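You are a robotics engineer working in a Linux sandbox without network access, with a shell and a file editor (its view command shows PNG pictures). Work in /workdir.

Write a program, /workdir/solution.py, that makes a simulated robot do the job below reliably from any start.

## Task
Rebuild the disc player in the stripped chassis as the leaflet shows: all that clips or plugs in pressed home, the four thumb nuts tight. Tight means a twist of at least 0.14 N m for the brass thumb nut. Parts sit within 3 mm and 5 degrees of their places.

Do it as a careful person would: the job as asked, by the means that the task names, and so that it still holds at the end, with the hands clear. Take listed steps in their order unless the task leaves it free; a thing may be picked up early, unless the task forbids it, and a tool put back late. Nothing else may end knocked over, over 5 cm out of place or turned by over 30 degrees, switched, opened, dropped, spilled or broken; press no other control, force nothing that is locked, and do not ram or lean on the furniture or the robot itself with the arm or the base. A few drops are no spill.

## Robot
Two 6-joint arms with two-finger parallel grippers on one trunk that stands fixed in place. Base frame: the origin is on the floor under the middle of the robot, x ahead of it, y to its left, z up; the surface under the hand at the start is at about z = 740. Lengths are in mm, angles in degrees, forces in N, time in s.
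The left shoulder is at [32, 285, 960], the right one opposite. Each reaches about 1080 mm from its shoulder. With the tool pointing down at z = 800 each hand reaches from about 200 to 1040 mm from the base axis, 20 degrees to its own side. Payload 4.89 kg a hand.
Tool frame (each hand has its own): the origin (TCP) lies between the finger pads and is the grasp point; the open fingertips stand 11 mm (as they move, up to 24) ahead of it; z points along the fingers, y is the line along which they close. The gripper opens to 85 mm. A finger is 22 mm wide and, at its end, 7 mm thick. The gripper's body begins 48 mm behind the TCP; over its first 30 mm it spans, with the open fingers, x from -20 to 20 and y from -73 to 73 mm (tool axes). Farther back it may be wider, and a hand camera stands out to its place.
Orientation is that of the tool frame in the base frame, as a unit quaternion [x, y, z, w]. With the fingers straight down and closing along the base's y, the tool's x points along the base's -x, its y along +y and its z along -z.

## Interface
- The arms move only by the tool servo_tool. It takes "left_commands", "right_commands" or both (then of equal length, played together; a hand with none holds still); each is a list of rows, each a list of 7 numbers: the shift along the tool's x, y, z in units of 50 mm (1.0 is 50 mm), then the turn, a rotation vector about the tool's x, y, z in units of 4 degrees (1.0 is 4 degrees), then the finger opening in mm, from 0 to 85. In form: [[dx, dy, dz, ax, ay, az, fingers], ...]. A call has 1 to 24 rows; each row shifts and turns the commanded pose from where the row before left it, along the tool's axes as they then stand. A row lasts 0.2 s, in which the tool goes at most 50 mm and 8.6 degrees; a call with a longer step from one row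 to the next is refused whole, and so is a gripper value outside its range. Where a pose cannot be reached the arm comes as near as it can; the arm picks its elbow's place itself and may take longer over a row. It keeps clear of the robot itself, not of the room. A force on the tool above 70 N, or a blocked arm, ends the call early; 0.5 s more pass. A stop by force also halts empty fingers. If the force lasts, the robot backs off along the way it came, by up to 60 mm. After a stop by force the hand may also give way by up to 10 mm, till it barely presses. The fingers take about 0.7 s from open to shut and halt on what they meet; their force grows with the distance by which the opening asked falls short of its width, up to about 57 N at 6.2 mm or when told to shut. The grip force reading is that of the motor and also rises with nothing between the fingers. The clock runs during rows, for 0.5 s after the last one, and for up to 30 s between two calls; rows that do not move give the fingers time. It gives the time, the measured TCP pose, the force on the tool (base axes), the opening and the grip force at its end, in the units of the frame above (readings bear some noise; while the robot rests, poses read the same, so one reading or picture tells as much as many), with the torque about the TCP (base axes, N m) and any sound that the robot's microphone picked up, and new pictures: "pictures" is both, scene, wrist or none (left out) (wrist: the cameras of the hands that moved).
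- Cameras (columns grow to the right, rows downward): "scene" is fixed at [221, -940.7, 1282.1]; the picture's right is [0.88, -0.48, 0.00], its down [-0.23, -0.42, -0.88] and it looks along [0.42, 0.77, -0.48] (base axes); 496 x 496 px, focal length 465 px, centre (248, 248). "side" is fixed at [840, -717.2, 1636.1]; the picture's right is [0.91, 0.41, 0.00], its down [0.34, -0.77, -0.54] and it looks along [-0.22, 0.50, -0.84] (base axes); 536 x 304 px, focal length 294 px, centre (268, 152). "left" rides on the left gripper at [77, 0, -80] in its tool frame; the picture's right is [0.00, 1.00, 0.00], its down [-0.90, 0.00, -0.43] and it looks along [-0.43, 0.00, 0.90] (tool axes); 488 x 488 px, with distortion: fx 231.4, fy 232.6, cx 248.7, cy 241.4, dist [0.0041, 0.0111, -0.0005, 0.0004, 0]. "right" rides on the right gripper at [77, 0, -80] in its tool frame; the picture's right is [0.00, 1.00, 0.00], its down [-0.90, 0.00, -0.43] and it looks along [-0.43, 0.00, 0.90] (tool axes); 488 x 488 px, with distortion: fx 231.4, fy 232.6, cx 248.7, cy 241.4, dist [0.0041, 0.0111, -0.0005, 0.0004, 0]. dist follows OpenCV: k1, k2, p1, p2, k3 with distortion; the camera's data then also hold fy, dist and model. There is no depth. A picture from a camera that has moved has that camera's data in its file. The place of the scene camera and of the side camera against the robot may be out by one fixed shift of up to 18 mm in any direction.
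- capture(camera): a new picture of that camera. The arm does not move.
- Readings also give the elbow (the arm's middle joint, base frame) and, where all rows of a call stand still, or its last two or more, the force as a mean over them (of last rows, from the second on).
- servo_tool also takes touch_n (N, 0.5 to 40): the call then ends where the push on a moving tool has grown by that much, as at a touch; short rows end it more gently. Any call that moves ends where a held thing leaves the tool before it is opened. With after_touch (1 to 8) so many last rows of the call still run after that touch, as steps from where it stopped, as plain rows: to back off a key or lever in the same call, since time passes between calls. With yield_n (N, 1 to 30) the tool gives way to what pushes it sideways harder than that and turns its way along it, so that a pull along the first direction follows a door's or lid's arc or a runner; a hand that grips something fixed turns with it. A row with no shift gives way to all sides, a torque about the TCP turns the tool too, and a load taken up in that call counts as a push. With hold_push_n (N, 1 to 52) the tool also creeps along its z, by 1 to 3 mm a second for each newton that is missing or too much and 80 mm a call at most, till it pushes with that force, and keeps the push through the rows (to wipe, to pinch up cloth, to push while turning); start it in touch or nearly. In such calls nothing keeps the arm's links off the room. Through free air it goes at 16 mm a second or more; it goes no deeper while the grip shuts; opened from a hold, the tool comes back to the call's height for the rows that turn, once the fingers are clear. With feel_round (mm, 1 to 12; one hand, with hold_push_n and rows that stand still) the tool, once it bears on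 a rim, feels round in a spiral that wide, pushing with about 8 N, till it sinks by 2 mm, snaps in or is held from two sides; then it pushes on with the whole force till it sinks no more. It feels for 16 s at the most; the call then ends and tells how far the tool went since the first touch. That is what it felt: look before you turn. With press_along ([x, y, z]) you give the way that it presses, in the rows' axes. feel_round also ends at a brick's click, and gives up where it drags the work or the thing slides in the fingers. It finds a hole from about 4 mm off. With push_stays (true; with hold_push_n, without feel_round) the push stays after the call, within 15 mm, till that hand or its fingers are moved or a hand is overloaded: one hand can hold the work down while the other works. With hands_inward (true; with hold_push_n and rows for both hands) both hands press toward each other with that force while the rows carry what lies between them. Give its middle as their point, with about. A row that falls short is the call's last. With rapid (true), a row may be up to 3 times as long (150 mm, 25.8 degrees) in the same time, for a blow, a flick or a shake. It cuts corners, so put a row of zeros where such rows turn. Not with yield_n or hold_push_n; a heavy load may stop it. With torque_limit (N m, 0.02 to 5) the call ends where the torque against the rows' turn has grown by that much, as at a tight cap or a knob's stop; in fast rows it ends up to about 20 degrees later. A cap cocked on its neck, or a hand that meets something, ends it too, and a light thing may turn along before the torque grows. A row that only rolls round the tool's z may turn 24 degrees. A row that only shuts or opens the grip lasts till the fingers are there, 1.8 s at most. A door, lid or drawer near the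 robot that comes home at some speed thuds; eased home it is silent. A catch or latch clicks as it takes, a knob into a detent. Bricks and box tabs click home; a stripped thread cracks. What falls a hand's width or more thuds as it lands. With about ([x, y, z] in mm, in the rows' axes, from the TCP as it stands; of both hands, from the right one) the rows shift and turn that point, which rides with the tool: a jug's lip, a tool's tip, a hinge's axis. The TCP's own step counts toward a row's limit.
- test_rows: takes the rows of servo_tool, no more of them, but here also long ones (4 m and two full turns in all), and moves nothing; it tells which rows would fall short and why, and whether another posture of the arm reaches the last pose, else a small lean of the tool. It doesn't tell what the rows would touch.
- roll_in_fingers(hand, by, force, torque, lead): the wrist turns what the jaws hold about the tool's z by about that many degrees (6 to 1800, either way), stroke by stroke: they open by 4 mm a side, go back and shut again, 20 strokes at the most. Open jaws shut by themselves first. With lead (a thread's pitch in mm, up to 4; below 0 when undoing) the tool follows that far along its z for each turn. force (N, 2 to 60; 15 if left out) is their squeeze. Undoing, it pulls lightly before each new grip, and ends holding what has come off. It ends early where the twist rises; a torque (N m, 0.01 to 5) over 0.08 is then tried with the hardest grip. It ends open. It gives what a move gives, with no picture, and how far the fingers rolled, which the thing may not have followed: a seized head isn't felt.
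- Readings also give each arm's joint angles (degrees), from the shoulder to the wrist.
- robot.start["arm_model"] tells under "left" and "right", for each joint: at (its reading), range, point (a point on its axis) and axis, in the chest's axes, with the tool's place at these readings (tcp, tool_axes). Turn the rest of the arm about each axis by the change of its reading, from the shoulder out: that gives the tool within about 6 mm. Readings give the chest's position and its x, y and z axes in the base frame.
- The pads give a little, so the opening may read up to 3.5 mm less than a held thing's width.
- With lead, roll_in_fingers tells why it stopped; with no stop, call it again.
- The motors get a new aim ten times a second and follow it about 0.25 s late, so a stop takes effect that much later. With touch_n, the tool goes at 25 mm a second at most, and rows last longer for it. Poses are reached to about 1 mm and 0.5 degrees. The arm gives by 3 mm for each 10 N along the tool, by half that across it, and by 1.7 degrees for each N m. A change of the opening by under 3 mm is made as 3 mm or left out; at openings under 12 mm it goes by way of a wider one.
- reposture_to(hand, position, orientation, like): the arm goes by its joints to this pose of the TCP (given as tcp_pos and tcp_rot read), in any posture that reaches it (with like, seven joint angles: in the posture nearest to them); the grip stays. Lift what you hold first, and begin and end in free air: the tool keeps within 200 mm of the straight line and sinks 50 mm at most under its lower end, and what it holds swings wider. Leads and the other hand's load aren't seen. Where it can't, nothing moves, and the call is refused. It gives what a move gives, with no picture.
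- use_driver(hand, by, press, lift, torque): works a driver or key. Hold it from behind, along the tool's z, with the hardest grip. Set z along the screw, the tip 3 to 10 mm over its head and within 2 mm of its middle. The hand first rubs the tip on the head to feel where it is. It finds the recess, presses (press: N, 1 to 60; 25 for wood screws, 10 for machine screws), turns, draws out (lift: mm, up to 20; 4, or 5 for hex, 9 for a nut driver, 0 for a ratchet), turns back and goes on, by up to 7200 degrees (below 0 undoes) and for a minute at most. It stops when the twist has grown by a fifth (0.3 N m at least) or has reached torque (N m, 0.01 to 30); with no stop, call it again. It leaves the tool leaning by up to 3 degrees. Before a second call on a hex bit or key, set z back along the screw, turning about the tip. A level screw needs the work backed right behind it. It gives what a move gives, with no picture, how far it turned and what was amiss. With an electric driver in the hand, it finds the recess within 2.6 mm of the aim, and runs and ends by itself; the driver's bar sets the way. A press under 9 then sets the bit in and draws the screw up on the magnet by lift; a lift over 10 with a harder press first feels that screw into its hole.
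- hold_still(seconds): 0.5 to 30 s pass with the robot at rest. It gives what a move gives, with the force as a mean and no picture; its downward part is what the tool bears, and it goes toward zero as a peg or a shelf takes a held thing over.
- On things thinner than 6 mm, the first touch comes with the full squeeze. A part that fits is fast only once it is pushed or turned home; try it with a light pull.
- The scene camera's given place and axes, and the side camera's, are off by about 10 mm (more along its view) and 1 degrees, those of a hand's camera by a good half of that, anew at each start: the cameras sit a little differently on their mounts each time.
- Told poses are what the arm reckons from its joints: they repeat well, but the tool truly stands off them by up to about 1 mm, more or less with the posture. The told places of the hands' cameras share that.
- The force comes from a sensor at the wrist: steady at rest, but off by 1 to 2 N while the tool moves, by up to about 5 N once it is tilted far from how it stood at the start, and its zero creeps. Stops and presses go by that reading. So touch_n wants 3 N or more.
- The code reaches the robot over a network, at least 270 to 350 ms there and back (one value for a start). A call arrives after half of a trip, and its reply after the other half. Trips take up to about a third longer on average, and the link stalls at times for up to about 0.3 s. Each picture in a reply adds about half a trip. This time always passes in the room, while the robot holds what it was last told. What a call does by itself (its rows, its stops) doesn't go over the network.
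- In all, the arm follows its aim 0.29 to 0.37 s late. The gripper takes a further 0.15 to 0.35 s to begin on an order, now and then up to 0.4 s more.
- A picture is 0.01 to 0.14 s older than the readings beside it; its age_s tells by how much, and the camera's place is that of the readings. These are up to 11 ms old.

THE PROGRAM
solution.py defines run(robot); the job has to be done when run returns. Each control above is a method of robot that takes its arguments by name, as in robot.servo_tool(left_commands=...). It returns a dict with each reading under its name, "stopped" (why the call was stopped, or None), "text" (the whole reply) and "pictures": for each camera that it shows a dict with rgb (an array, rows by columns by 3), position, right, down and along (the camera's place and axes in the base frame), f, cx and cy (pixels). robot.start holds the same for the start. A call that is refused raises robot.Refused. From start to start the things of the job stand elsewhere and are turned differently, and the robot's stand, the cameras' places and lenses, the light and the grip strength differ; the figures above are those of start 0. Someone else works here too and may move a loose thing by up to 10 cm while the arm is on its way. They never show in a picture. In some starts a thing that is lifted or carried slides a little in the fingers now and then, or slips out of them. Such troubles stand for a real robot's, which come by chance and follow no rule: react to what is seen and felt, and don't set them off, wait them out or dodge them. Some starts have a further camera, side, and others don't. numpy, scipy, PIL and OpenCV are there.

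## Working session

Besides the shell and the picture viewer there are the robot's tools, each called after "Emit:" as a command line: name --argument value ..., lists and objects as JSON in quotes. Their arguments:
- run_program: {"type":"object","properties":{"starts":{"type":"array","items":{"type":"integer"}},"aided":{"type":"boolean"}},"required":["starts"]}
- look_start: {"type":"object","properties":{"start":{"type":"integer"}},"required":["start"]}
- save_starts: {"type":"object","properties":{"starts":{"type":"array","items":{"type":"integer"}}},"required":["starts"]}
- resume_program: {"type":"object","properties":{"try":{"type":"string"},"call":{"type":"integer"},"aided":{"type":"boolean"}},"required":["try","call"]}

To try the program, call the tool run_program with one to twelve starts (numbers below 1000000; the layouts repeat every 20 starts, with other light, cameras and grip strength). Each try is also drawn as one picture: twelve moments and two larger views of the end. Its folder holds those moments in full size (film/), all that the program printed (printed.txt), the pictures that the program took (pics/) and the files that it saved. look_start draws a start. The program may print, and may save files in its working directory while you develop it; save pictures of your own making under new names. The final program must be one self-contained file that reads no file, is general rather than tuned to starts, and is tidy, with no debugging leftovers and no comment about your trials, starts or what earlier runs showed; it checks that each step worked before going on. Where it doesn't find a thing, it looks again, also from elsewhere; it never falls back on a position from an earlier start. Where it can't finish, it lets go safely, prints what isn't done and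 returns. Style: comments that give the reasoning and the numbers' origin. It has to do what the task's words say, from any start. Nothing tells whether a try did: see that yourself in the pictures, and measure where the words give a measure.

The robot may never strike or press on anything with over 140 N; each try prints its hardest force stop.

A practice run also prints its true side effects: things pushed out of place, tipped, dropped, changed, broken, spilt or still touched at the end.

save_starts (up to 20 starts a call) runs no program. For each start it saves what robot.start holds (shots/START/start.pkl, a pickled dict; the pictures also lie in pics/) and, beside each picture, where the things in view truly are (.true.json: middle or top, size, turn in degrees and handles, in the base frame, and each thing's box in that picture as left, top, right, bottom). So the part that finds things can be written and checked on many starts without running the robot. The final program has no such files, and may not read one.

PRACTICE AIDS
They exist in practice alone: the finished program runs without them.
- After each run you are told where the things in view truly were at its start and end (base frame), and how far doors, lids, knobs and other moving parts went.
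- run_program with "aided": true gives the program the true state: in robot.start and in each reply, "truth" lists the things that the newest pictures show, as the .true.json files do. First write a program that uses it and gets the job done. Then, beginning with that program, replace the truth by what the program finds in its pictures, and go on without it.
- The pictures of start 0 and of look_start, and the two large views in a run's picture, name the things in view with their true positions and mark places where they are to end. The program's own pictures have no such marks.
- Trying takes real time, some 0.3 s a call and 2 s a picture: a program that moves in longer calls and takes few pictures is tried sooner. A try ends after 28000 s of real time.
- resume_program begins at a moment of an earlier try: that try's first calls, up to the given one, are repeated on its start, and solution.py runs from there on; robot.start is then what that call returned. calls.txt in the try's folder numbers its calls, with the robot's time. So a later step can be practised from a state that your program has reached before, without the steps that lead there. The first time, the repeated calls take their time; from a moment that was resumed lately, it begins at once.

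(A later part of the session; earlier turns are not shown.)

```bash
cd /workdir && ls && wc -l src/*.py dev/*.py
```

```text
data
dev
pics
runs
shots
solution.py
src
start0
t_tri.py
t_truth.py
view
   252 src/a_geometry.py
   130 src/b_models.py
   107 src/bb_kinds.py
   260 src/c_vision.py
   234 src/d_search.py
   127 src/e_arm.py
    75 src/f_workplace.py
   102 src/g_looking.py
   129 src/h_handling.py
     3 dev/all.py
    77 dev/ba.py
    46 dev/dims.py
     9 dev/fits.py
    64 dev/harness.py
    58 dev/lib0.py
    22 dev/m1.py
    24 dev/m2.py
    19 dev/m3.py
    13 dev/m4.py
    18 dev/m5.py
    19 dev/m6.py
    27 dev/ortho.py
    33 dev/rec.py
    22 dev/sheet.py
    23 dev/t_cal.py
     7 dev/t_cha.py
    43 dev/t_col.py
    26 dev/t_det.py
    15 dev/t_f36.py
    11 dev/t_hold.py
    15 dev/t_hold2.py
    10 dev/t_ik.py
    20 dev/t_kin.py
    11 dev/t_leaf.py
    13 dev/t_odd.py
    12 dev/t_pan.py
    18 dev/t_rel.py
    10 dev/t_show.py
     6 dev/t_views.py
    19 dev/x_1.py
    15 dev/x_2.py
    17 dev/x_fine.py
     5 dev/x_surv2.py
    30 dev/x_survey.py
  2196 total
```

```bash
cd /workdir && cat src/a_geometry.py src/b_models.py
```

```text
import functools
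import itertools
from dataclasses import dataclass

import cv2
import numpy as np
from scipy.spatial.transform import Rotation

# ---------------------------------------------------------------------------------------------
# Poses: 4 x 4 matrices, lengths in mm, angles in degrees
# ---------------------------------------------------------------------------------------------

X, Y, Z = np.eye(3)
LEVEL = np.eye(4)


def first(items):
    return items[0]


def pose(position=(0, 0, 0), rotation=None):
    matrix = np.eye(4)
    matrix[:3, 3] = position
    if rotation is not None:
        matrix[:3, :3] = rotation
    return matrix


def shift(x, y, z):
    return pose((x, y, z))


def turn(axis, degrees):
    return pose(rotation=cv2.Rodrigues(np.asarray(axis, float) * np.radians(degrees))[0])


def inverse(matrix):
    return pose(-matrix[:3, :3].T @ matrix[:3, 3], matrix[:3, :3].T)


def apply(matrix, points):
    return np.asarray(points, float) @ matrix[:3, :3].T + matrix[:3, 3]


def twist(step):
    """The pose of a small step: three shifts, then a rotation vector in degrees."""
    return pose(step[:3], cv2.Rodrigues(np.radians(np.asarray(step[3:], float)))[0])


def step_of(matrix):
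    """The reverse of twist()."""
    return np.r_[matrix[:3, 3], Rotation.from_matrix(matrix[:3, :3]).as_rotvec(degrees=True)]


def adjoint(frame):
    """Turns a small step along a frame's axes into the same step along its parent's."""
    rotation = frame[:3, :3]
    lever = np.radians(np.cross(frame[:3, 3], rotation.T).T)
    return np.block([[rotation, lever], [np.zeros((3, 3)), rotation]])


def moved(matrix, offset):
    """The pose shifted along the base axes."""
    return pose(offset) @ matrix


def apart(a, b):
    """Distance and angle between two poses."""
    step = step_of(inverse(a) @ b)
    return np.linalg.norm(step[:3]), np.linalg.norm(step[3:])


def unit(vectors):
    return vectors / np.maximum(np.linalg.norm(vectors, axis=-1, keepdims=True), 1e-9)


def swing(start, end):
    """The least rotation that takes one direction to another."""
    axis = np.cross(start, end)
    if np.linalg.norm(axis) < 1e-9 and start @ end < 0:
        axis = np.cross(start, X if abs(start[0]) < 0.9 else Y)
        return turn(unit(axis), 180)
    return turn(unit(axis), np.degrees(np.arctan2(np.linalg.norm(axis), start @ end)))


def angle(a, b):
    """Between two unit vectors."""
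    return np.degrees(np.arccos(np.clip(a @ b, -1, 1)))


def wrap(degrees):
    return (degrees + 180) % 360 - 180


# ---------------------------------------------------------------------------------------------
# Solids: unions of boxes and cylinders, for seeing and for keeping clear
# ---------------------------------------------------------------------------------------------

def box(material, x, y, z):
    return [(material, -1, *np.sort([x, y, z]).T)]


def rod(material, centre, diameter, span, axis=2):
    """A cylinder along an axis; centre holds its other two coordinates."""
    low = np.insert(np.array(centre, float) - diameter / 2, axis, min(span))
    high = np.insert(np.array(centre, float) + diameter / 2, axis, max(span))
    return [(material, axis, low, high)]


def spot(material, centre, diameter, z):
    """A hole or a printed disc in a face that looks up: only its outline matters."""
    return rod(material, centre, diameter, (z - 0.5, z + 0.1 / diameter))


def mirrored(pieces, axis=1):
    flip = np.where(np.arange(3) == axis, -1, 1)
    return pieces + [(material, along, np.minimum(low * flip, high * flip),
                      np.maximum(low * flip, high * flip))
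                     for material, along, low, high in pieces]


def across(width):
    return -width / 2, width / 2


class Solid:
    def __init__(self, pieces):
        self.pieces = pieces
        self.material = np.array([piece[0] for piece in pieces])
        self.axis, self.low, self.high = (np.array([piece[k] for piece in pieces])
                                          for k in (1, 2, 3))
        self.middle, self.half = (self.low + self.high) / 2, (self.high - self.low) / 2
        self.round = (self.axis[:, None] >= 0) & (self.axis[:, None] != np.arange(3))
        self.radius = (self.half * self.round).max(1)
        self.centre = (self.low.min(0) + self.high.max(0)) / 2
        self.size = self.high.max(0) - self.low.min(0)
        self.extent = np.linalg.norm(self.size) / 2
        self.cache = {}

    def cast(self, origin, rays):
        """Where rays first meet the solid: distance (inf for a miss), piece, and face (the
        axis of its normal, or 3 for a round side)."""
        rays = np.where(np.abs(rays) < 1e-9, 1e-9, rays)
        offset = np.atleast_2d(origin)[:, None] - self.middle
        mid, width = -offset / rays[:, None], self.half / np.abs(rays[:, None])
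        a = np.maximum((rays * rays) @ self.round.T, 1e-12)
        b = (rays[:, None] * offset * self.round).sum(2)
        root = b * b - a * ((offset * offset * self.round).sum(2) - self.radius ** 2)
        chord = np.sqrt(np.maximum(root, 0))
        is_box = self.axis < 0
        enter = np.dstack([mid - width, np.where(is_box, -np.inf, (-b - chord) / a)])
        leave = np.minimum((mid + width).min(2), np.where(is_box, np.inf, (chord - b) / a))
        first = enter.max(2)
        first = np.where((first < leave) & (first > 0), first, np.inf)
        piece, each = first.argmin(1), np.arange(len(rays))
        return first[each, piece], piece, enter[each, piece].argmax(1)

    def distance(self, points, pieces=slice(None)):
        """Signed distance of points from the solid, or from some of its pieces."""
        offset, curved = np.abs(points[:, None] - self.middle[pieces]), self.round[pieces]
        radial = np.sqrt((offset * offset * curved).sum(2)) - self.radius[pieces]
        out = np.dstack([np.where(curved, -1e3, offset - self.half[pieces]),
                         np.where(self.axis[pieces] < 0, -1e3, radial)])
        return (np.linalg.norm(np.maximum(out, 0), axis=2) + np.minimum(out.max(2), 0)).min(1)

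    def least_distance(self, points, limit):
        """The least of these distances, if under limit; what lies far apart is sifted out first."""
        reach = max(limit, 0)
        points = points[(np.abs(points - self.centre) < self.size / 2 + reach).all(1)]
        if len(points):
            near = ((self.low < points.max(0) + reach) & (self.high > points.min(0) - reach)).all(1)
            if near.any():
                return min(limit, self.distance(points, near).min())
        return limit

    def creases(self, spacing):
        """Points along every box edge and cylinder rim, with their tangents."""
        if spacing not in self.cache:
            points, tangents = [], []
            for middle, half, along, radius in zip(self.middle, self.half, self.axis, self.radius):
                for k in range(3) if along < 0 else [along]:
                    w, u, v = np.roll(np.eye(3), -k, axis=0)
                    if along < 0:
                        line = spread(half[k], spacing)[:, None] * w
                        for a, b in itertools.product((-1, 1), repeat=2):
                            points.append(middle + half * (a * u + b * v) + line)
                            tangents.append(np.tile(w, (len(line), 1)))
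                    else:
                        count = max(8, int(2 * np.pi * radius / spacing))
                        phase = np.linspace(0, 2 * np.pi, count, endpoint=False)[:, None]
                        for end in (-1, 1):
                            points.append(middle + end * half * w
                                          + radius * (np.cos(phase) * u + np.sin(phase) * v))
                            tangents.append(np.cos(phase) * v - np.sin(phase) * u)
            self.cache[spacing] = np.vstack(points), np.vstack(tangents)
        return self.cache[spacing]

    def outline(self, eye, spacing):
        """Points on the edges that show from an eye, with their tangents: creases, and the two
        lines along which each cylinder's side turns away."""
        points, tangents = ([each] for each in self.creases(spacing))
        for i in np.flatnonzero(self.axis >= 0):
            w = np.eye(3)[self.axis[i]]
            toward = (eye - self.middle[i]) * self.round[i]
            sine = self.radius[i] / max(np.linalg.norm(toward), 1e-9)
            line = spread(self.half[i] @ w, spacing)[:, None] * w
            for side in (-1, 1) if sine < 1 else ():
                out = unit(toward) * sine + side * np.cross(w, unit(toward)) * np.sqrt(1 - sine ** 2)
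                points.append(self.middle[i] + self.radius[i] * out + line)
                tangents.append(np.tile(w, (len(line), 1)))
        points, tangents = np.vstack(points), np.vstack(tangents)
        # Two rays pass the edge by a hair: it shows if one of them ends there, and if they
        # end on different faces, depths or materials.
        depth, aside = np.linalg.norm(points - eye, axis=1), np.cross(unit(points - eye), tangents)
        (d1, piece1, face1), (d2, piece2, face2) = (
            self.cast(eye, unit(points + side * 0.004 * unit(aside) - eye)) for side in (-1, 1))
        d1, d2 = np.minimum(d1, 1e4), np.minimum(d2, 1e4)
        keep = (np.abs(np.minimum(d1, d2) - depth) < 0.5) & (np.linalg.norm(aside, axis=1) > 0.25)
        keep &= (np.abs(d1 - d2) > 0.7) | (face1 != face2) | (self.material[piece1] != self.material[piece2])
        return points[keep], tangents[keep]


def spread(half, spacing):
    """Even steps from -half to half, short of the ends; none on a line under 2 mm."""
    count = max(1, round(2 * half / spacing)) if half >= 1 else 0
    return half * (2 * (np.arange(count) + 0.5) / max(count, 1) - 1)


def first_hit(things, origin, rays):
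    """Distance along each unit ray to the nearest of the things, given as (solid, pose)."""
    nearest = np.full(len(rays), np.inf)
    for solid, place in things:
        back = inverse(place)
        start, local = apply(back, origin), rays @ back[:3, :3].T
        near = np.linalg.norm(np.cross(solid.centre - start, local), axis=1) < solid.extent
        if near.any():
            nearest[near] = np.minimum(nearest[near], solid.cast(start, local[near])[0])
    return nearest


def clearance(a, b, limit):
    """The gap between two things given as (solid, pose), exact up to limit.

    The nearest points of two such solids lie on a crease of one of them."""
    gap = limit
    if (np.linalg.norm(apply(a[1], a[0].centre) - apply(b[1], b[0].centre))
            > a[0].extent + b[0].extent + limit):
        return gap
    for (one, here), (other, there) in ((a, b), (b, a)):
        if one.extent < 400:  # the furniture's long creases would only cost time
            gap = other.least_distance(apply(inverse(there) @ here, one.creases(3)[0]), gap)
    return gap
# ---------------------------------------------------------------------------------------------
# The hand, the workplace and the parts. Sizes that the task does not give were measured in
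# the hand cameras' pictures, to about 0.3 mm.
# ---------------------------------------------------------------------------------------------

def fingertip(opening):
    """How far the fingertips stand ahead of the TCP: 11 mm when open, and more as their
    57.5 mm links swing in."""
    return np.sqrt(57.5 ** 2 - (opening / 2 - 5.7) ** 2) - 33


def pads(opening):
    """The finger pads, true enough to measure by: rubber on a pale core, with round corners."""
    face, tip, pieces = opening / 2, fingertip(opening), []
    for material, span in (("rubber", (face, face + 1.3)), ("core", (face + 1.3, face + 6.5))):
        pieces += (box(material, (-11, 11), span, (tip - 37.5, tip - 4.5))
                   + box(material, (-6.5, 6.5), span, (tip - 37.5, tip))
                   + mirrored(rod(material, (6.5, tip - 4.5), 9, span, axis=1), axis=0))
    return Solid(mirrored(pieces))


@functools.cache
def hand(opening):
    """The room that the hand takes up, in the tool frame; opening in whole millimetres."""
    face, tip = opening / 2, fingertip(opening)
    finger = (box("", (-11, 11), (face, face + 7), (tip - 38, tip))
              + box("", (-8, 8), (face + 7, face + 13), (tip - 40, tip - 4))
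              + box("", (-15, 15), (face, face + 31), (tip - 60, tip - 39))
              + box("", (-20, 20), (0, face + 31), (-70, -47))
              + box("", (-20, 20), (0, 60 + opening / 6), (-105, min(tip - 75, -55))))
    return Solid(mirrored(finger) + rod("", (0, 0), 78, (-200, -84))
                 + box("", (-58, -30), (-20, 20), (-127, -76))  # connector
                 + box("", (30, 70), (-7, 7), (-127, -97))  # the camera's stalk
                 + box("", (63, 100), (-15, 15), (-118, -76)))  # the camera


# The player's frame: origin on the mat under the middle of the chassis, x toward the rear
# wall, y toward the mains board. Each part's own frame lies as the part does in the player.
BENCH, MAT_THICKNESS, FLOOR = 740, 8, 15
MAT = np.array([[-115, -440], [205, 440]])
STUDS = [(64, 64), (64, -48), (-48, 64), (-48, -48)]


def peg(centre, diameter, base, shoulder, top):
    """A post with a snap peg on it."""
    return rod("white", centre, diameter, (base, shoulder)) + rod("white", centre, 3.5, (shoulder, top))


CHASSIS = Solid(
    box("steel", (-100, 100), across(361), (11.5, FLOOR))
    + mirrored(box("steel", (-100, 100), (178.1, 180.5), (FLOOR, 59))
               + box("steel", (-100, -96.7), (169, 178.1), (FLOOR, 45.3))  # the panel's ribs
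               + box("steel", (-85.6, -82), (169, 178.1), (FLOOR, 45.3)))
    + box("steel", (97.6, 100), (-180.5, 122.5), (FLOOR, 59))  # the rear wall and its notch
    + box("steel", (97.6, 100), (122.5, 153.7), (FLOOR, 28.8))
    + box("steel", (97.6, 100), (153.7, 180.5), (FLOOR, 59))
    + sum((peg(centre, 8, FLOOR, 22.5, 29) for centre in
           [*itertools.product((-46, 50), (-91, -165)), *itertools.product((-50, 52), (111, 165))]), [])
    + sum((rod("metal", centre, 5, (FLOOR, 44)) for centre in STUDS), [])
    + sum((box("black", x, y, (FLOOR, 35.4)) for x in ((-74.5, -71.25), (-68.75, -65.5))
           for y in ((-73, -62), (-170, -159))), []))  # the display's guides

# The workplace is furnished round the chassis: mat, bench, wall, shelf, the foam holders that
# the parts come in, and the leaflet on its stand, which is an A3 sheet that leans back.
GROUND = Solid(box("mat", *MAT.T, (-MAT_THICKNESS, 0))
               + box("wood", (-385, 420), (-900, 550), (-60, -MAT_THICKNESS)))
FURNITURE = Solid(box("", (415, 600), (-900, 900), (-60, 900)) + box("", (-1100, -96), (622, 900), (-60, 900)))
SHEET = Solid(box("paper", (0, 0.3), across(420), (0, 297)))
LEAFLET = Solid(box("paper", (-1, 12), across(422), (-6, 300)) + box("paper", (12, 150), across(422), (-6, 200)))
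LEAFLET_PLACE = shift(220, 0, -3) @ turn(Y, 30)
TUNER_HOLDER = shift(85.5, -312, 8)
HOLDERS = Solid(
    box("pink", (67, 104), (-316, -308), (0, 8))  # for the tuner
    + sum((box("pink", x, y, (0, 20)) for x in ((144, 152), (154, 162))  # the display
           for y in ((-420, -410), (-334, -324))), [])
    + sum((box("pink", x, y, (0, 12)) for x in ((143.7, 151.7), (162.3, 170.3))  # the panel
           for y in ((-100, -80), (160, 180))), [])
    + sum((box("pink", x, y, (0, top)) for x, top in (((172, 176.5), 13), ((176.5, 183.5), 8), ((183.5, 188), 13))
           for y in ((275.5, 280.5), (299.5, 304.5))), []))  # and the fuse


def eyelets(xs, y):
    return mirrored(sum((spot("pad", (x, y), 8.8, 1.6) + spot("hole", (x, y), 4.5, 1.6) for x in xs), []))


DECODER = Solid(
    box("green", across(130), across(88), (0, 1.6)) + eyelets((-58, 38), 37)
    + rod("navy", (0, 0), 20, (1.6, 27.6)) + spot("metal", (0, 0), 15.3, 27.6)  # capacitor
    + box("black", (-50, -26), (-11, 15), (1.6, 4.6))  # chip
    + peg((-38, 24), 7, 1.6, 4.4, 11.3) + peg((-38, -20), 7, 1.6, 4.4, 11.3)
    + box("black", (-12, 24.7), (-34.9, -27.1), (1.6, 9.3))  # the tuner's socket
    + box("black", (50.3, 63.3), (-28, 36), (1.6, 15.7)))  # jacks
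MAINS = Solid(
    box("brown", across(130), across(68), (0, 1.6)) + eyelets((-58, 44), 27)
    + box("yellow", (-9.8, 17.6), across(25.6), (1.6, 27))  # transformer
    + box("black", (-1, 9), across(26.2), (1.6, 27.3))
    + rod("black", (47, 0), 19.5, (1.6, 21.6)) + spot("metal", (47, 0), 15, 21.6)  # capacitor
    + mirrored(box("metal", (-44.7, -35.3), (10.4, 17.2), (1.6, 13.4))))  # fuse clips
SWITCH = Solid(
    mirrored(box("black", (1.7, 5.25), across(37.8), (0, 27.8)), axis=0)  # flanges
    + box("black", across(10.5), across(30), (0, 27.8))
    + box("black", (-19.6, -5.25), across(23.6), (0, 23.6))
    + box("red", (5.25, 7.4), across(15.8), (8, 21)))
FUSE = Solid(rod("white", (0, 0), 5.6, (-10, 10), axis=1) + mirrored(rod("metal", (0, 0), 6.2, (10, 16), axis=1)))
TUNER = Solid(
    box("metal", across(42), across(11.6), (0, 26.6))
    + box("metal", (-15, 3), across(2), (-6.6, 0)) + box("metal", (8.5, 15.5), across(2), (-6.6, 0))
    + rod("brass", (0, 18), 7.7, (21, 30), axis=0))
COOLER = Solid(
    box("metal", across(28), across(54), (0, 2.8)) + mirrored(spot("hole", (0, 22), 4.5, 2.8))
    + sum((box("metal", across(28), 4.75 * k + np.array(across(1.5)), (2.8, 21)) for k in range(-3, 4)), []))
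DAMPER = Solid(rod("blue", (0, 0), 16, (0, 12)) + rod("hole", (0, 0), 5.6, (-0.02, 12.02)))
DRIVE = Solid(
    box("black", across(136), across(136), (0, 7))
    + mirrored(mirrored(spot("hole", (56, 56), 6, 7)), axis=0)
    + rod("black", (0, 0), 23.7, (7, 17)) + rod("black", (0, 0), 28.3, (17, 21))  # motor, turntable
    + rod("brass", (0, 0), 12, (21, 23)) + rod("white", (-34, 30), 27, (7, 8.2))  # hub, gear
    + box("metal", (26, 52), across(26), (7, 14)) + box("metal", (-68, -64), across(75.4), (7, 14.7))
    + mirrored(rod("black", (0, 62), 9.8, (7, 23.5)) + rod("black", (0, 62), 3.5, (23.5, 31))))
NUT = Solid(rod("brass", (0, 0), 19.2, (3.2, 12.8)) + rod("brass", (0, 0), 11.5, (0, 3.2))
            + rod("hole", (0, 0), 5.4, (-0.02, 12.82)))
BRIDGE = Solid(
    box("black", across(23.6), across(138), (0, 4)) + mirrored(spot("hole", (0, 62), 4.6, 4))
    + mirrored(box("black", (9.6, 11.8), across(107.5), (4, 8)), axis=0)
    + rod("black", (0, 0), 31.8, (4, 14)) + spot("white", (0, 0), 21.7, 14) + spot("black", (0, 0), 5.8, 14))
DISPLAY = Solid(box("blue", across(1.6), across(100), (0, 36)) + box("glass", (-8.6, -0.8), across(71.6), (12, 32.3)))
PANEL = Solid(
    box("black", across(10), across(355), (0, 46))
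    + box("slot", (-5.02, -4.5), (-53.6, 69.6), (24.4, 35.6)) + box("slot", (-5.02, -4.5), (-157, -75), (15.3, 37))
    + sum((rod("button", (y, 24.3), 10.5, (-5.02, -4.5), axis=0) for y in (93, 106, 119, 146)), []))
```

```bash
cd /workdir && cat src/bb_kinds.py src/e_arm.py src/f_workplace.py
```

```text
# ---------------------------------------------------------------------------------------------
# The kinds of part: how each may lie, how it is held and how it goes in
# ---------------------------------------------------------------------------------------------

@dataclass(eq=False)
class Grip:
    tool: np.ndarray  # the tool's pose in the part's frame
    width: float
    cost: float
    seats: bool  # whether the part may be put in with it, or only be turned over


def grips(point, closings, width, depth, tilts=(0,), cost=0, seats=True):
    """Grips that close on a point along one of these lines, with the fingertips depth beyond
    it. They come from above, tilted about the closing line, with the camera on either side."""
    found = []
    for closing, tilt in itertools.product(closings, tilts):
        along = turn(closing, tilt)[:3, :3] @ -Z
        for line in (closing, -closing):
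            tool = pose(point + along * (depth - fingertip(width)), np.c_[np.cross(line, along), line, along])
            found.append(Grip(tool, width, cost + abs(tilt) / 30, seats))
    return found


@dataclass(eq=False)
class Kind:
    name: str
    solid: Solid
    side: int  # where it is looked for first: 1 left of the chassis, -1 right of it, 0 behind
    rests: list  # how it may lie: (rotation, the turn about z after which it looks the same)
    grips: list
    entry: float  # how far over its seat it first meets its pegs, studs or guides
    presses: list  # where the shut fingers press it home: (point, line along which they lie)
    twins: list = ()  # turns about its middle after which it fits its seat as before
    spin: object = None  # the axis of a round part
    leans: tuple = ()  # by how much it may lean across the mat's edge
    bases: tuple = (-8, 0)  # it lies on the bench or on the mat

    def alike(self, place):
        """This pose and its twins."""
        middle = pose(self.solid.centre)
        return [place] + [place @ middle @ twin @ inverse(middle) for twin in self.twins]

    def nearest(self, place, other):
        """Of all the poses that look like place, the one that is turned most nearly like other."""
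        poses = self.alike(place)
        if self.spin is not None:
            poses = [pose(each[:3, 3], swing(other[:3, :3] @ self.spin, each[:3, :3] @ self.spin)[:3, :3]
                          @ other[:3, :3]) for each in poses]
        return min(poses, key=lambda each: apart(each, other)[1])

    def spun(self, place, step):
        """This pose, its twins and, for a round part, their turns about its axis."""
        turns = [LEVEL] if self.spin is None else [turn(self.spin, k) for k in range(0, 360, step)]
        return [each @ about for each in self.alike(place) for about in turns]

    def tumbled(self, place):
        """A round part at the same spot with its axis in all directions, 45 degrees apart."""
        axes = [unit(np.array(axis, float)) for axis in itertools.product((1, 0, -1), repeat=3) if any(axis)]
        return [pose(apply(place, self.solid.centre)) @ swing(Z, axis) @ pose(-self.solid.centre)
                for axis in axes[:13 if self.twins else 26]]

    def apart(self, a, b):
        middle = pose(self.solid.centre)
        return apart(self.nearest(a, b) @ middle, b @ middle)


ALL_ROUND = [turn(Z, degrees)[:3, 0] for degrees in range(0, 180, 15)]
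HALF_TURN = turn(Z, 180)
UPRIGHT, ON_A_SIDE = [(LEVEL, 360)], [(turn(X, 90), 360), (turn(X, -90), 360)]
KINDS = {kind.name: kind for kind in [  # large ones first: once found, they cannot pass for small ones
    Kind("front panel", PANEL, 0, UPRIGHT, grips((0, 0, 38), [X], 10, 8, (0,)),
         entry=44, presses=[((0, 0, 46), X)], bases=(0,)),
    Kind("drive", DRIVE, 1, UPRIGHT, grips((0, 0, 19), ALL_ROUND, 28.3, 3.5),
         entry=17, presses=[((0, 0, 23), None)]),
    Kind("decoder board", DECODER, -1, UPRIGHT, grips((0, 0, 20), ALL_ROUND, 20, 8),
         entry=6.5, presses=[((0, 0, 27.6), None)]),
    Kind("mains board", MAINS, 1, UPRIGHT, grips((3.9, 0, 19), [Y], 26.2, 8) + grips((3.9, 0, 19), [X], 27.4, 8),
         entry=6.5, presses=[((3.9, 0, 27.3), None)]),
    Kind("display", DISPLAY, -1, [(turn(Y, 90), 360), (LEVEL, 360), (turn(Y, -90), 360)],
         grips((-3.9, 0, 28), [X], 9.4, 5),
         entry=20.4, presses=[((0, 0, 36), X)], leans=(10,)),
    Kind("clamp bridge", BRIDGE, -1, [(LEVEL, 180)], grips((0, 0, 9), [X], 31.8, 4),
         entry=7.5, presses=[((0, 0, 14), None)], twins=[HALF_TURN], leans=(8, 18, 30)),
    Kind("cooler", COOLER, -1, [(LEVEL, 180), (turn(Y, 90), 360)],
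         grips((0, 0, 15), [Y], 30, 6) + grips((0, 0, 15), [X], 28, 6, cost=0.5),
         entry=6.7, presses=[((0, 0, 21), None)], twins=[HALF_TURN], leans=(18,)),
    Kind("switch", SWITCH, 1, UPRIGHT + ON_A_SIDE + [(turn(Y, -90), 360)], grips((-17.5, 0, 16), [Y], 23.6, 7),
         entry=30.2, presses=[((-12, 0, 23.6), X)], leans=(20,)),
    Kind("tuner", TUNER, -1, ON_A_SIDE + UPRIGHT, grips((0, 0, 20), [Y], 11.6, 5),
         entry=6.6, presses=[((0, 0, 26.6), Y)], leans=(15,)),
    Kind("thumb nut", NUT, -1, [(LEVEL, 0), (turn(X, 180), 0), (turn(X, 90), 360)], grips((0, 0, 10), [Y], 19.2, 1.5),
         entry=10, presses=[], spin=Z, leans=(30,)),
    Kind("damper", DAMPER, 1, [(LEVEL, 0), (turn(X, 90), 180)], grips((0, 0, 7), [Y], 16, 4),
         entry=29, presses=[], twins=[turn(X, 180)], spin=Z, leans=(30,)),
    Kind("fuse", FUSE, 1, [(LEVEL, 180)], grips((0, 0, 0), [X], 5.6, 2),
         entry=6.5, presses=[((0, 0, 2.8), Y)], twins=[HALF_TURN], spin=Y, leans=(15,), bases=(-8, 0, 8)),
]}

# The leaflet's steps in their order: the part, what carries it, and its seat in that one's frame.
STEPS = ([("decoder board", "chassis", (12, -128, 22.5)), ("mains board", "chassis", (8, 138, 22.5)),
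          ("switch", "chassis", (98.8, 138.1, 28.8)), ("fuse", "mains board", (-40, 0, 9.5)),
          ("tuner", "decoder board", (6.35, -31, 9.3)), ("cooler", "decoder board", (-38, 2, 4.6))]
         + [("damper", "chassis", (*stud, FLOOR)) for stud in STUDS] + [("drive", "chassis", (8, 8, 27))]
         + [("thumb nut", "chassis", (*stud, 34)) for stud in STUDS]
         + [("clamp bridge", "drive", (0, 0, 23.5)), ("display", "chassis", (-70, -116, FLOOR)),
            ("front panel", "chassis", (-91, 0, FLOOR))])
# ---------------------------------------------------------------------------------------------
# One arm: its kinematics, its moves and its camera
# ---------------------------------------------------------------------------------------------

DOWN = pose(rotation=np.diag([-1.0, 1.0, -1.0]))  # fingers down, camera toward the robot


class Trouble(Exception):
    """A step did not work out; it may be tried again."""


class Eye:
    """A hand camera: told is its pose on the tool as reported, mount the correction to that,
    cast the mat's hue in its pictures."""

    def __init__(self, told):
        self.told, self.mount, self.cast = told, np.eye(4), np.array([-0.2, 0.03])

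    @property
    def on_tool(self):
        return self.told @ self.mount


class Arm:
    # Read off robot.start["arm_model"]: link lengths, and how far the upper arm, the forearm
    # and the wrist stand toward the robot's middle from the first joint's axis.
    UPPER, FORE, WRIST, TOOL = 425, 392, 100, 242
    INSETS = 138, 7, 134

    def __init__(self, robot, side):
        self.robot, self.side = robot, side
        self.sign = 1 if side == "left" else -1
        model = robot.start["arm_model"][side]
        self.root = np.add(robot.start["chest position"], model["point"][0])
        self.limits = np.delete(np.array(model["range"]), 2, axis=0) + (4, -4)  # the third is fixed
        self.read(robot.start)
        self.aim, self.jaw = self.tool, min(self.opening, 85)
        self.eye = Eye(inverse(self.tool) @ told_place(robot.start["pictures"][side]))

    def read(self, reply):
        self.reply = reply
        self.tool = pose(reply[self.side + "_tcp_pos"],
                         Rotation.from_quat(reply[self.side + "_tcp_rot"]).as_matrix())
        self.opening = reply[self.side + "_opening"]
        self.force = np.array(reply[self.side + "_contact_force"])

    def joints(self, tool):
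        """The six joint angles for a tool pose, elbow up and wrist behind; None if out of reach."""
        wrist = tool[:3, 3] - self.TOOL * tool[:3, 2] - self.root
        radius = np.hypot(*wrist[:2])
        if radius < self.INSETS[2] + 30:
            return None
        heading = np.arctan2(wrist[1], wrist[0]) + self.sign * np.arcsin(self.INSETS[2] / radius)
        ahead = np.array([np.cos(heading), np.sin(heading), 0])
        left = np.cross(Z, ahead)
        link = unit(np.cross(tool[:3, 2], left))
        x, z = (wrist - self.WRIST * link) @ np.array([ahead, Z]).T
        cosine = (x * x + z * z - self.UPPER ** 2 - self.FORE ** 2) / (2 * self.UPPER * self.FORE)
        if abs(cosine) > 0.985:  # a straight elbow cannot follow small moves
            return None
        elbow = np.arccos(cosine)
        shoulder = np.arctan2(x, z) - np.arctan2(self.FORE * np.sin(elbow), self.UPPER + self.FORE * cosine)
        found = np.degrees([-self.sign * heading, shoulder, elbow,
                            shoulder + elbow + np.arctan2(link[2], link @ ahead),
                            np.arccos(-self.sign * tool[:3, 2] @ left),
                            -self.sign * np.arctan2(link @ tool[:3, 1], -link @ tool[:3, 0])])
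        within = (found > self.limits[:, 0]) & (found < self.limits[:, 1])
        return found if within.all() and 25 < found[4] < 155 else None  # the wrist locks at 0 and 180

    def chain(self, joints):
        """The tool pose at these joint angles, and balls (x, y, z, radius) that cover the arm."""
        frame = pose(self.root) @ turn(Z, -self.sign * joints[0])
        upper = frame @ turn(Y, joints[1])
        fore = upper @ shift(0, 0, self.UPPER) @ turn(Y, joints[2])
        link = fore @ shift(0, -self.sign * self.INSETS[2], self.FORE) @ turn(Y, -joints[3])
        wrist = link @ shift(self.WRIST, 0, 0) @ turn(X, self.sign * (joints[4] - 90))
        tool = wrist @ shift(0, 0, -self.TOOL) @ turn(Z, self.sign * joints[5]) @ DOWN
        a, b, c = -self.sign * np.array(self.INSETS)
        spans = [(upper, (0, a, 150), (0, a, self.UPPER), 62), (fore, (0, b, 0), (0, b, self.FORE), 48),
                 (fore, (0, self.sign * 10, 0), (0, a, 0), 62),
                 (fore, (0, self.sign * 18, self.FORE), (0, c, self.FORE), 46),
                 (link, (-20, 0, 0), (self.WRIST, 0, 0), 46), (wrist, (0, 0, 20), (0, 0, -60), 46)]
        return tool, np.vstack([np.c_[apply(place, np.linspace(start, end, 8)), np.full(8, radius)]
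                                for place, start, end, radius in spans])

    def rows(self, poses, jaw, stride):
        """servo_tool's rows through these poses: at most stride mm and 8.3 degrees each."""
        rows, last = [], self.aim
        for goal in poses:
            step = step_of(inverse(last) @ goal)
            count = max(1, int(np.ceil(max(np.linalg.norm(step[:3]) / stride, np.linalg.norm(step[3:]) / 8.3))))
            start = last
            for k in range(1, count + 1):
                here = start @ twist(step * k / count)
                rows.append(([*(step_of(inverse(last) @ here) / (50, 50, 50, 4, 4, 4)), jaw], here))
                last = here
        return rows

    def move(self, poses, jaw=None, stride=48, rest=0, look=False, **options):
        """Moves through the poses and rests for some rows. Tells whether it got to the end."""
        self.jaw = self.jaw if jaw is None else float(np.clip(jaw, 0, 85))
        rows = self.rows(list(poses) + [poses[-1] if poses else self.aim] * rest, self.jaw, stride)
        while rows:
            now, rows = rows[:24], rows[24:]
            self.read(self.robot.servo_tool(**{self.side + "_commands": [row for row, _ in now]},
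                                            pictures="wrist" if look and not rows else "none", **options))
            self.aim = now[-1][1]
            if self.reply["stopped"] or "out of reach" in self.reply["text"]:
                self.aim = self.tool
                return False
        return True

    def settle(self, goal, within=0.45, tries=5):
        """Nudges the tool toward a pose. The joints move in steps worth about 1 mm, so a small
        nudge does nothing or too much, and it may take a few."""
        for _ in range(tries):
            miss = goal[:3, 3] - self.tool[:3, 3]
            if np.linalg.norm(miss) < within:
                break
            self.move([moved(self.aim, 0.6 * miss)])

    def view(self):
        """The picture that came with the last move, or a new one."""
        pictures = self.reply.get("pictures") or {}
        if self.side not in pictures:
            pictures = self.robot.capture(camera=self.side)["pictures"]
        return View(pictures[self.side], self.eye, self.opening)
# ---------------------------------------------------------------------------------------------
# The workplace as the program knows it, and ways through it
# ---------------------------------------------------------------------------------------------

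CRUISE = 80  # height of the lowest point on long ways: the finished player is 65 mm high


@dataclass(eq=False)
class Part:
    kind: Kind
    place: object = None  # its pose; None while it has not been found
    home: bool = False


class Workplace:
    def __init__(self):
        self.frame = shift(650, 0, BENCH + MAT_THICKNESS)  # until the chassis has been seen
        self.leaflet = LEAFLET_PLACE
        self.parts = [Part(KINDS[name]) for name, _, _ in STEPS]

    def fixtures(self):
        return ([(solid, self.frame) for solid in (GROUND, CHASSIS, HOLDERS, FURNITURE)]
                + [(LEAFLET, self.frame @ self.leaflet)])

    def things(self, but=()):
        return self.fixtures() + [(part.kind.solid, part.place) for part in self.parts
                                  if part.place is not None and part not in but]

    def gap(self, arm, tool, opening, things, load=None, limit=10):
        """The room left round the hand and its load (solid, pose in the tool), up to limit;
        -inf where the arm cannot go."""
        joints = arm.joints(tool)
        if joints is None:
            return -np.inf
        balls = arm.chain(joints)[1]
        for solid, place in self.fixtures():
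            if (solid.distance(apply(inverse(place), balls[:, :3])) < balls[:, 3] + 8).any():
                return -np.inf
        moving = [(hand(round(opening)), tool)] + ([(load[0], tool @ load[1])] if load else [])
        for one, other in itertools.product(moving, things):
            limit = clearance(one, other, limit)
            if limit < -2:
                break
        return limit

    def aloft(self, arm, tool, load, height):
        """The pose lifted till all of hand and load is this far over the mat."""
        moving = [(hand(40), tool)] + ([(load[0], tool @ load[1])] if load else [])
        lowest = min(apply(place, solid.creases(3)[0])[:, 2].min() for solid, place in moving)
        lifted = moved(tool, Z * max(0, self.frame[2, 3] + height - lowest))
        inward = unit((arm.root - tool[:3, 3]) * (1, 1, 0))
        for back in (0, 30, 60):  # far out, the arm has to draw in to get up
            if arm.joints(moved(lifted, inward * back)) is not None:
                return moved(lifted, inward * back)
        return lifted

    def route(self, arm, start, goal, opening, things, load=None):
        """Poses that lead from start to goal in free air, or None.

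        The middle part runs evenly in the joints, which keeps it inside their ranges."""
        near = apart(start, goal)[0] < 130
        for height, room in [(0, 12)] * int(near) + [(CRUISE, 2), (CRUISE + 70, 2)]:
            up, over = (self.aloft(arm, end, load, height) for end in (start, goal))
            ends = arm.joints(up), arm.joints(over)
            if ends[0] is None or ends[1] is None:
                continue
            count = int(max(apart(up, over)[0] / 42, np.abs(ends[1] - ends[0]).max() / 7.5)) + 1
            middle = [arm.chain(joints)[0] for joints in np.linspace(*ends, count + 1)[1:-1]]
            halves = [a @ twist(step_of(inverse(a) @ b) * share) for a, b in ((start, up), (over, goal))
                      for share in (0.3, 0.6, 1.0) if apart(a, b)[0] > 1]
            if all(self.gap(arm, each, opening, things, load, room) >= room for each in halves + middle):
                # The arm lags its aim by about 0.3 s; a second row at a corner keeps it square.
                return ([up, up] * int(apart(start, up)[0] > 1) + middle
                        + [over, over] * int(apart(over, goal)[0] > 1) + [goal])
        return None
```

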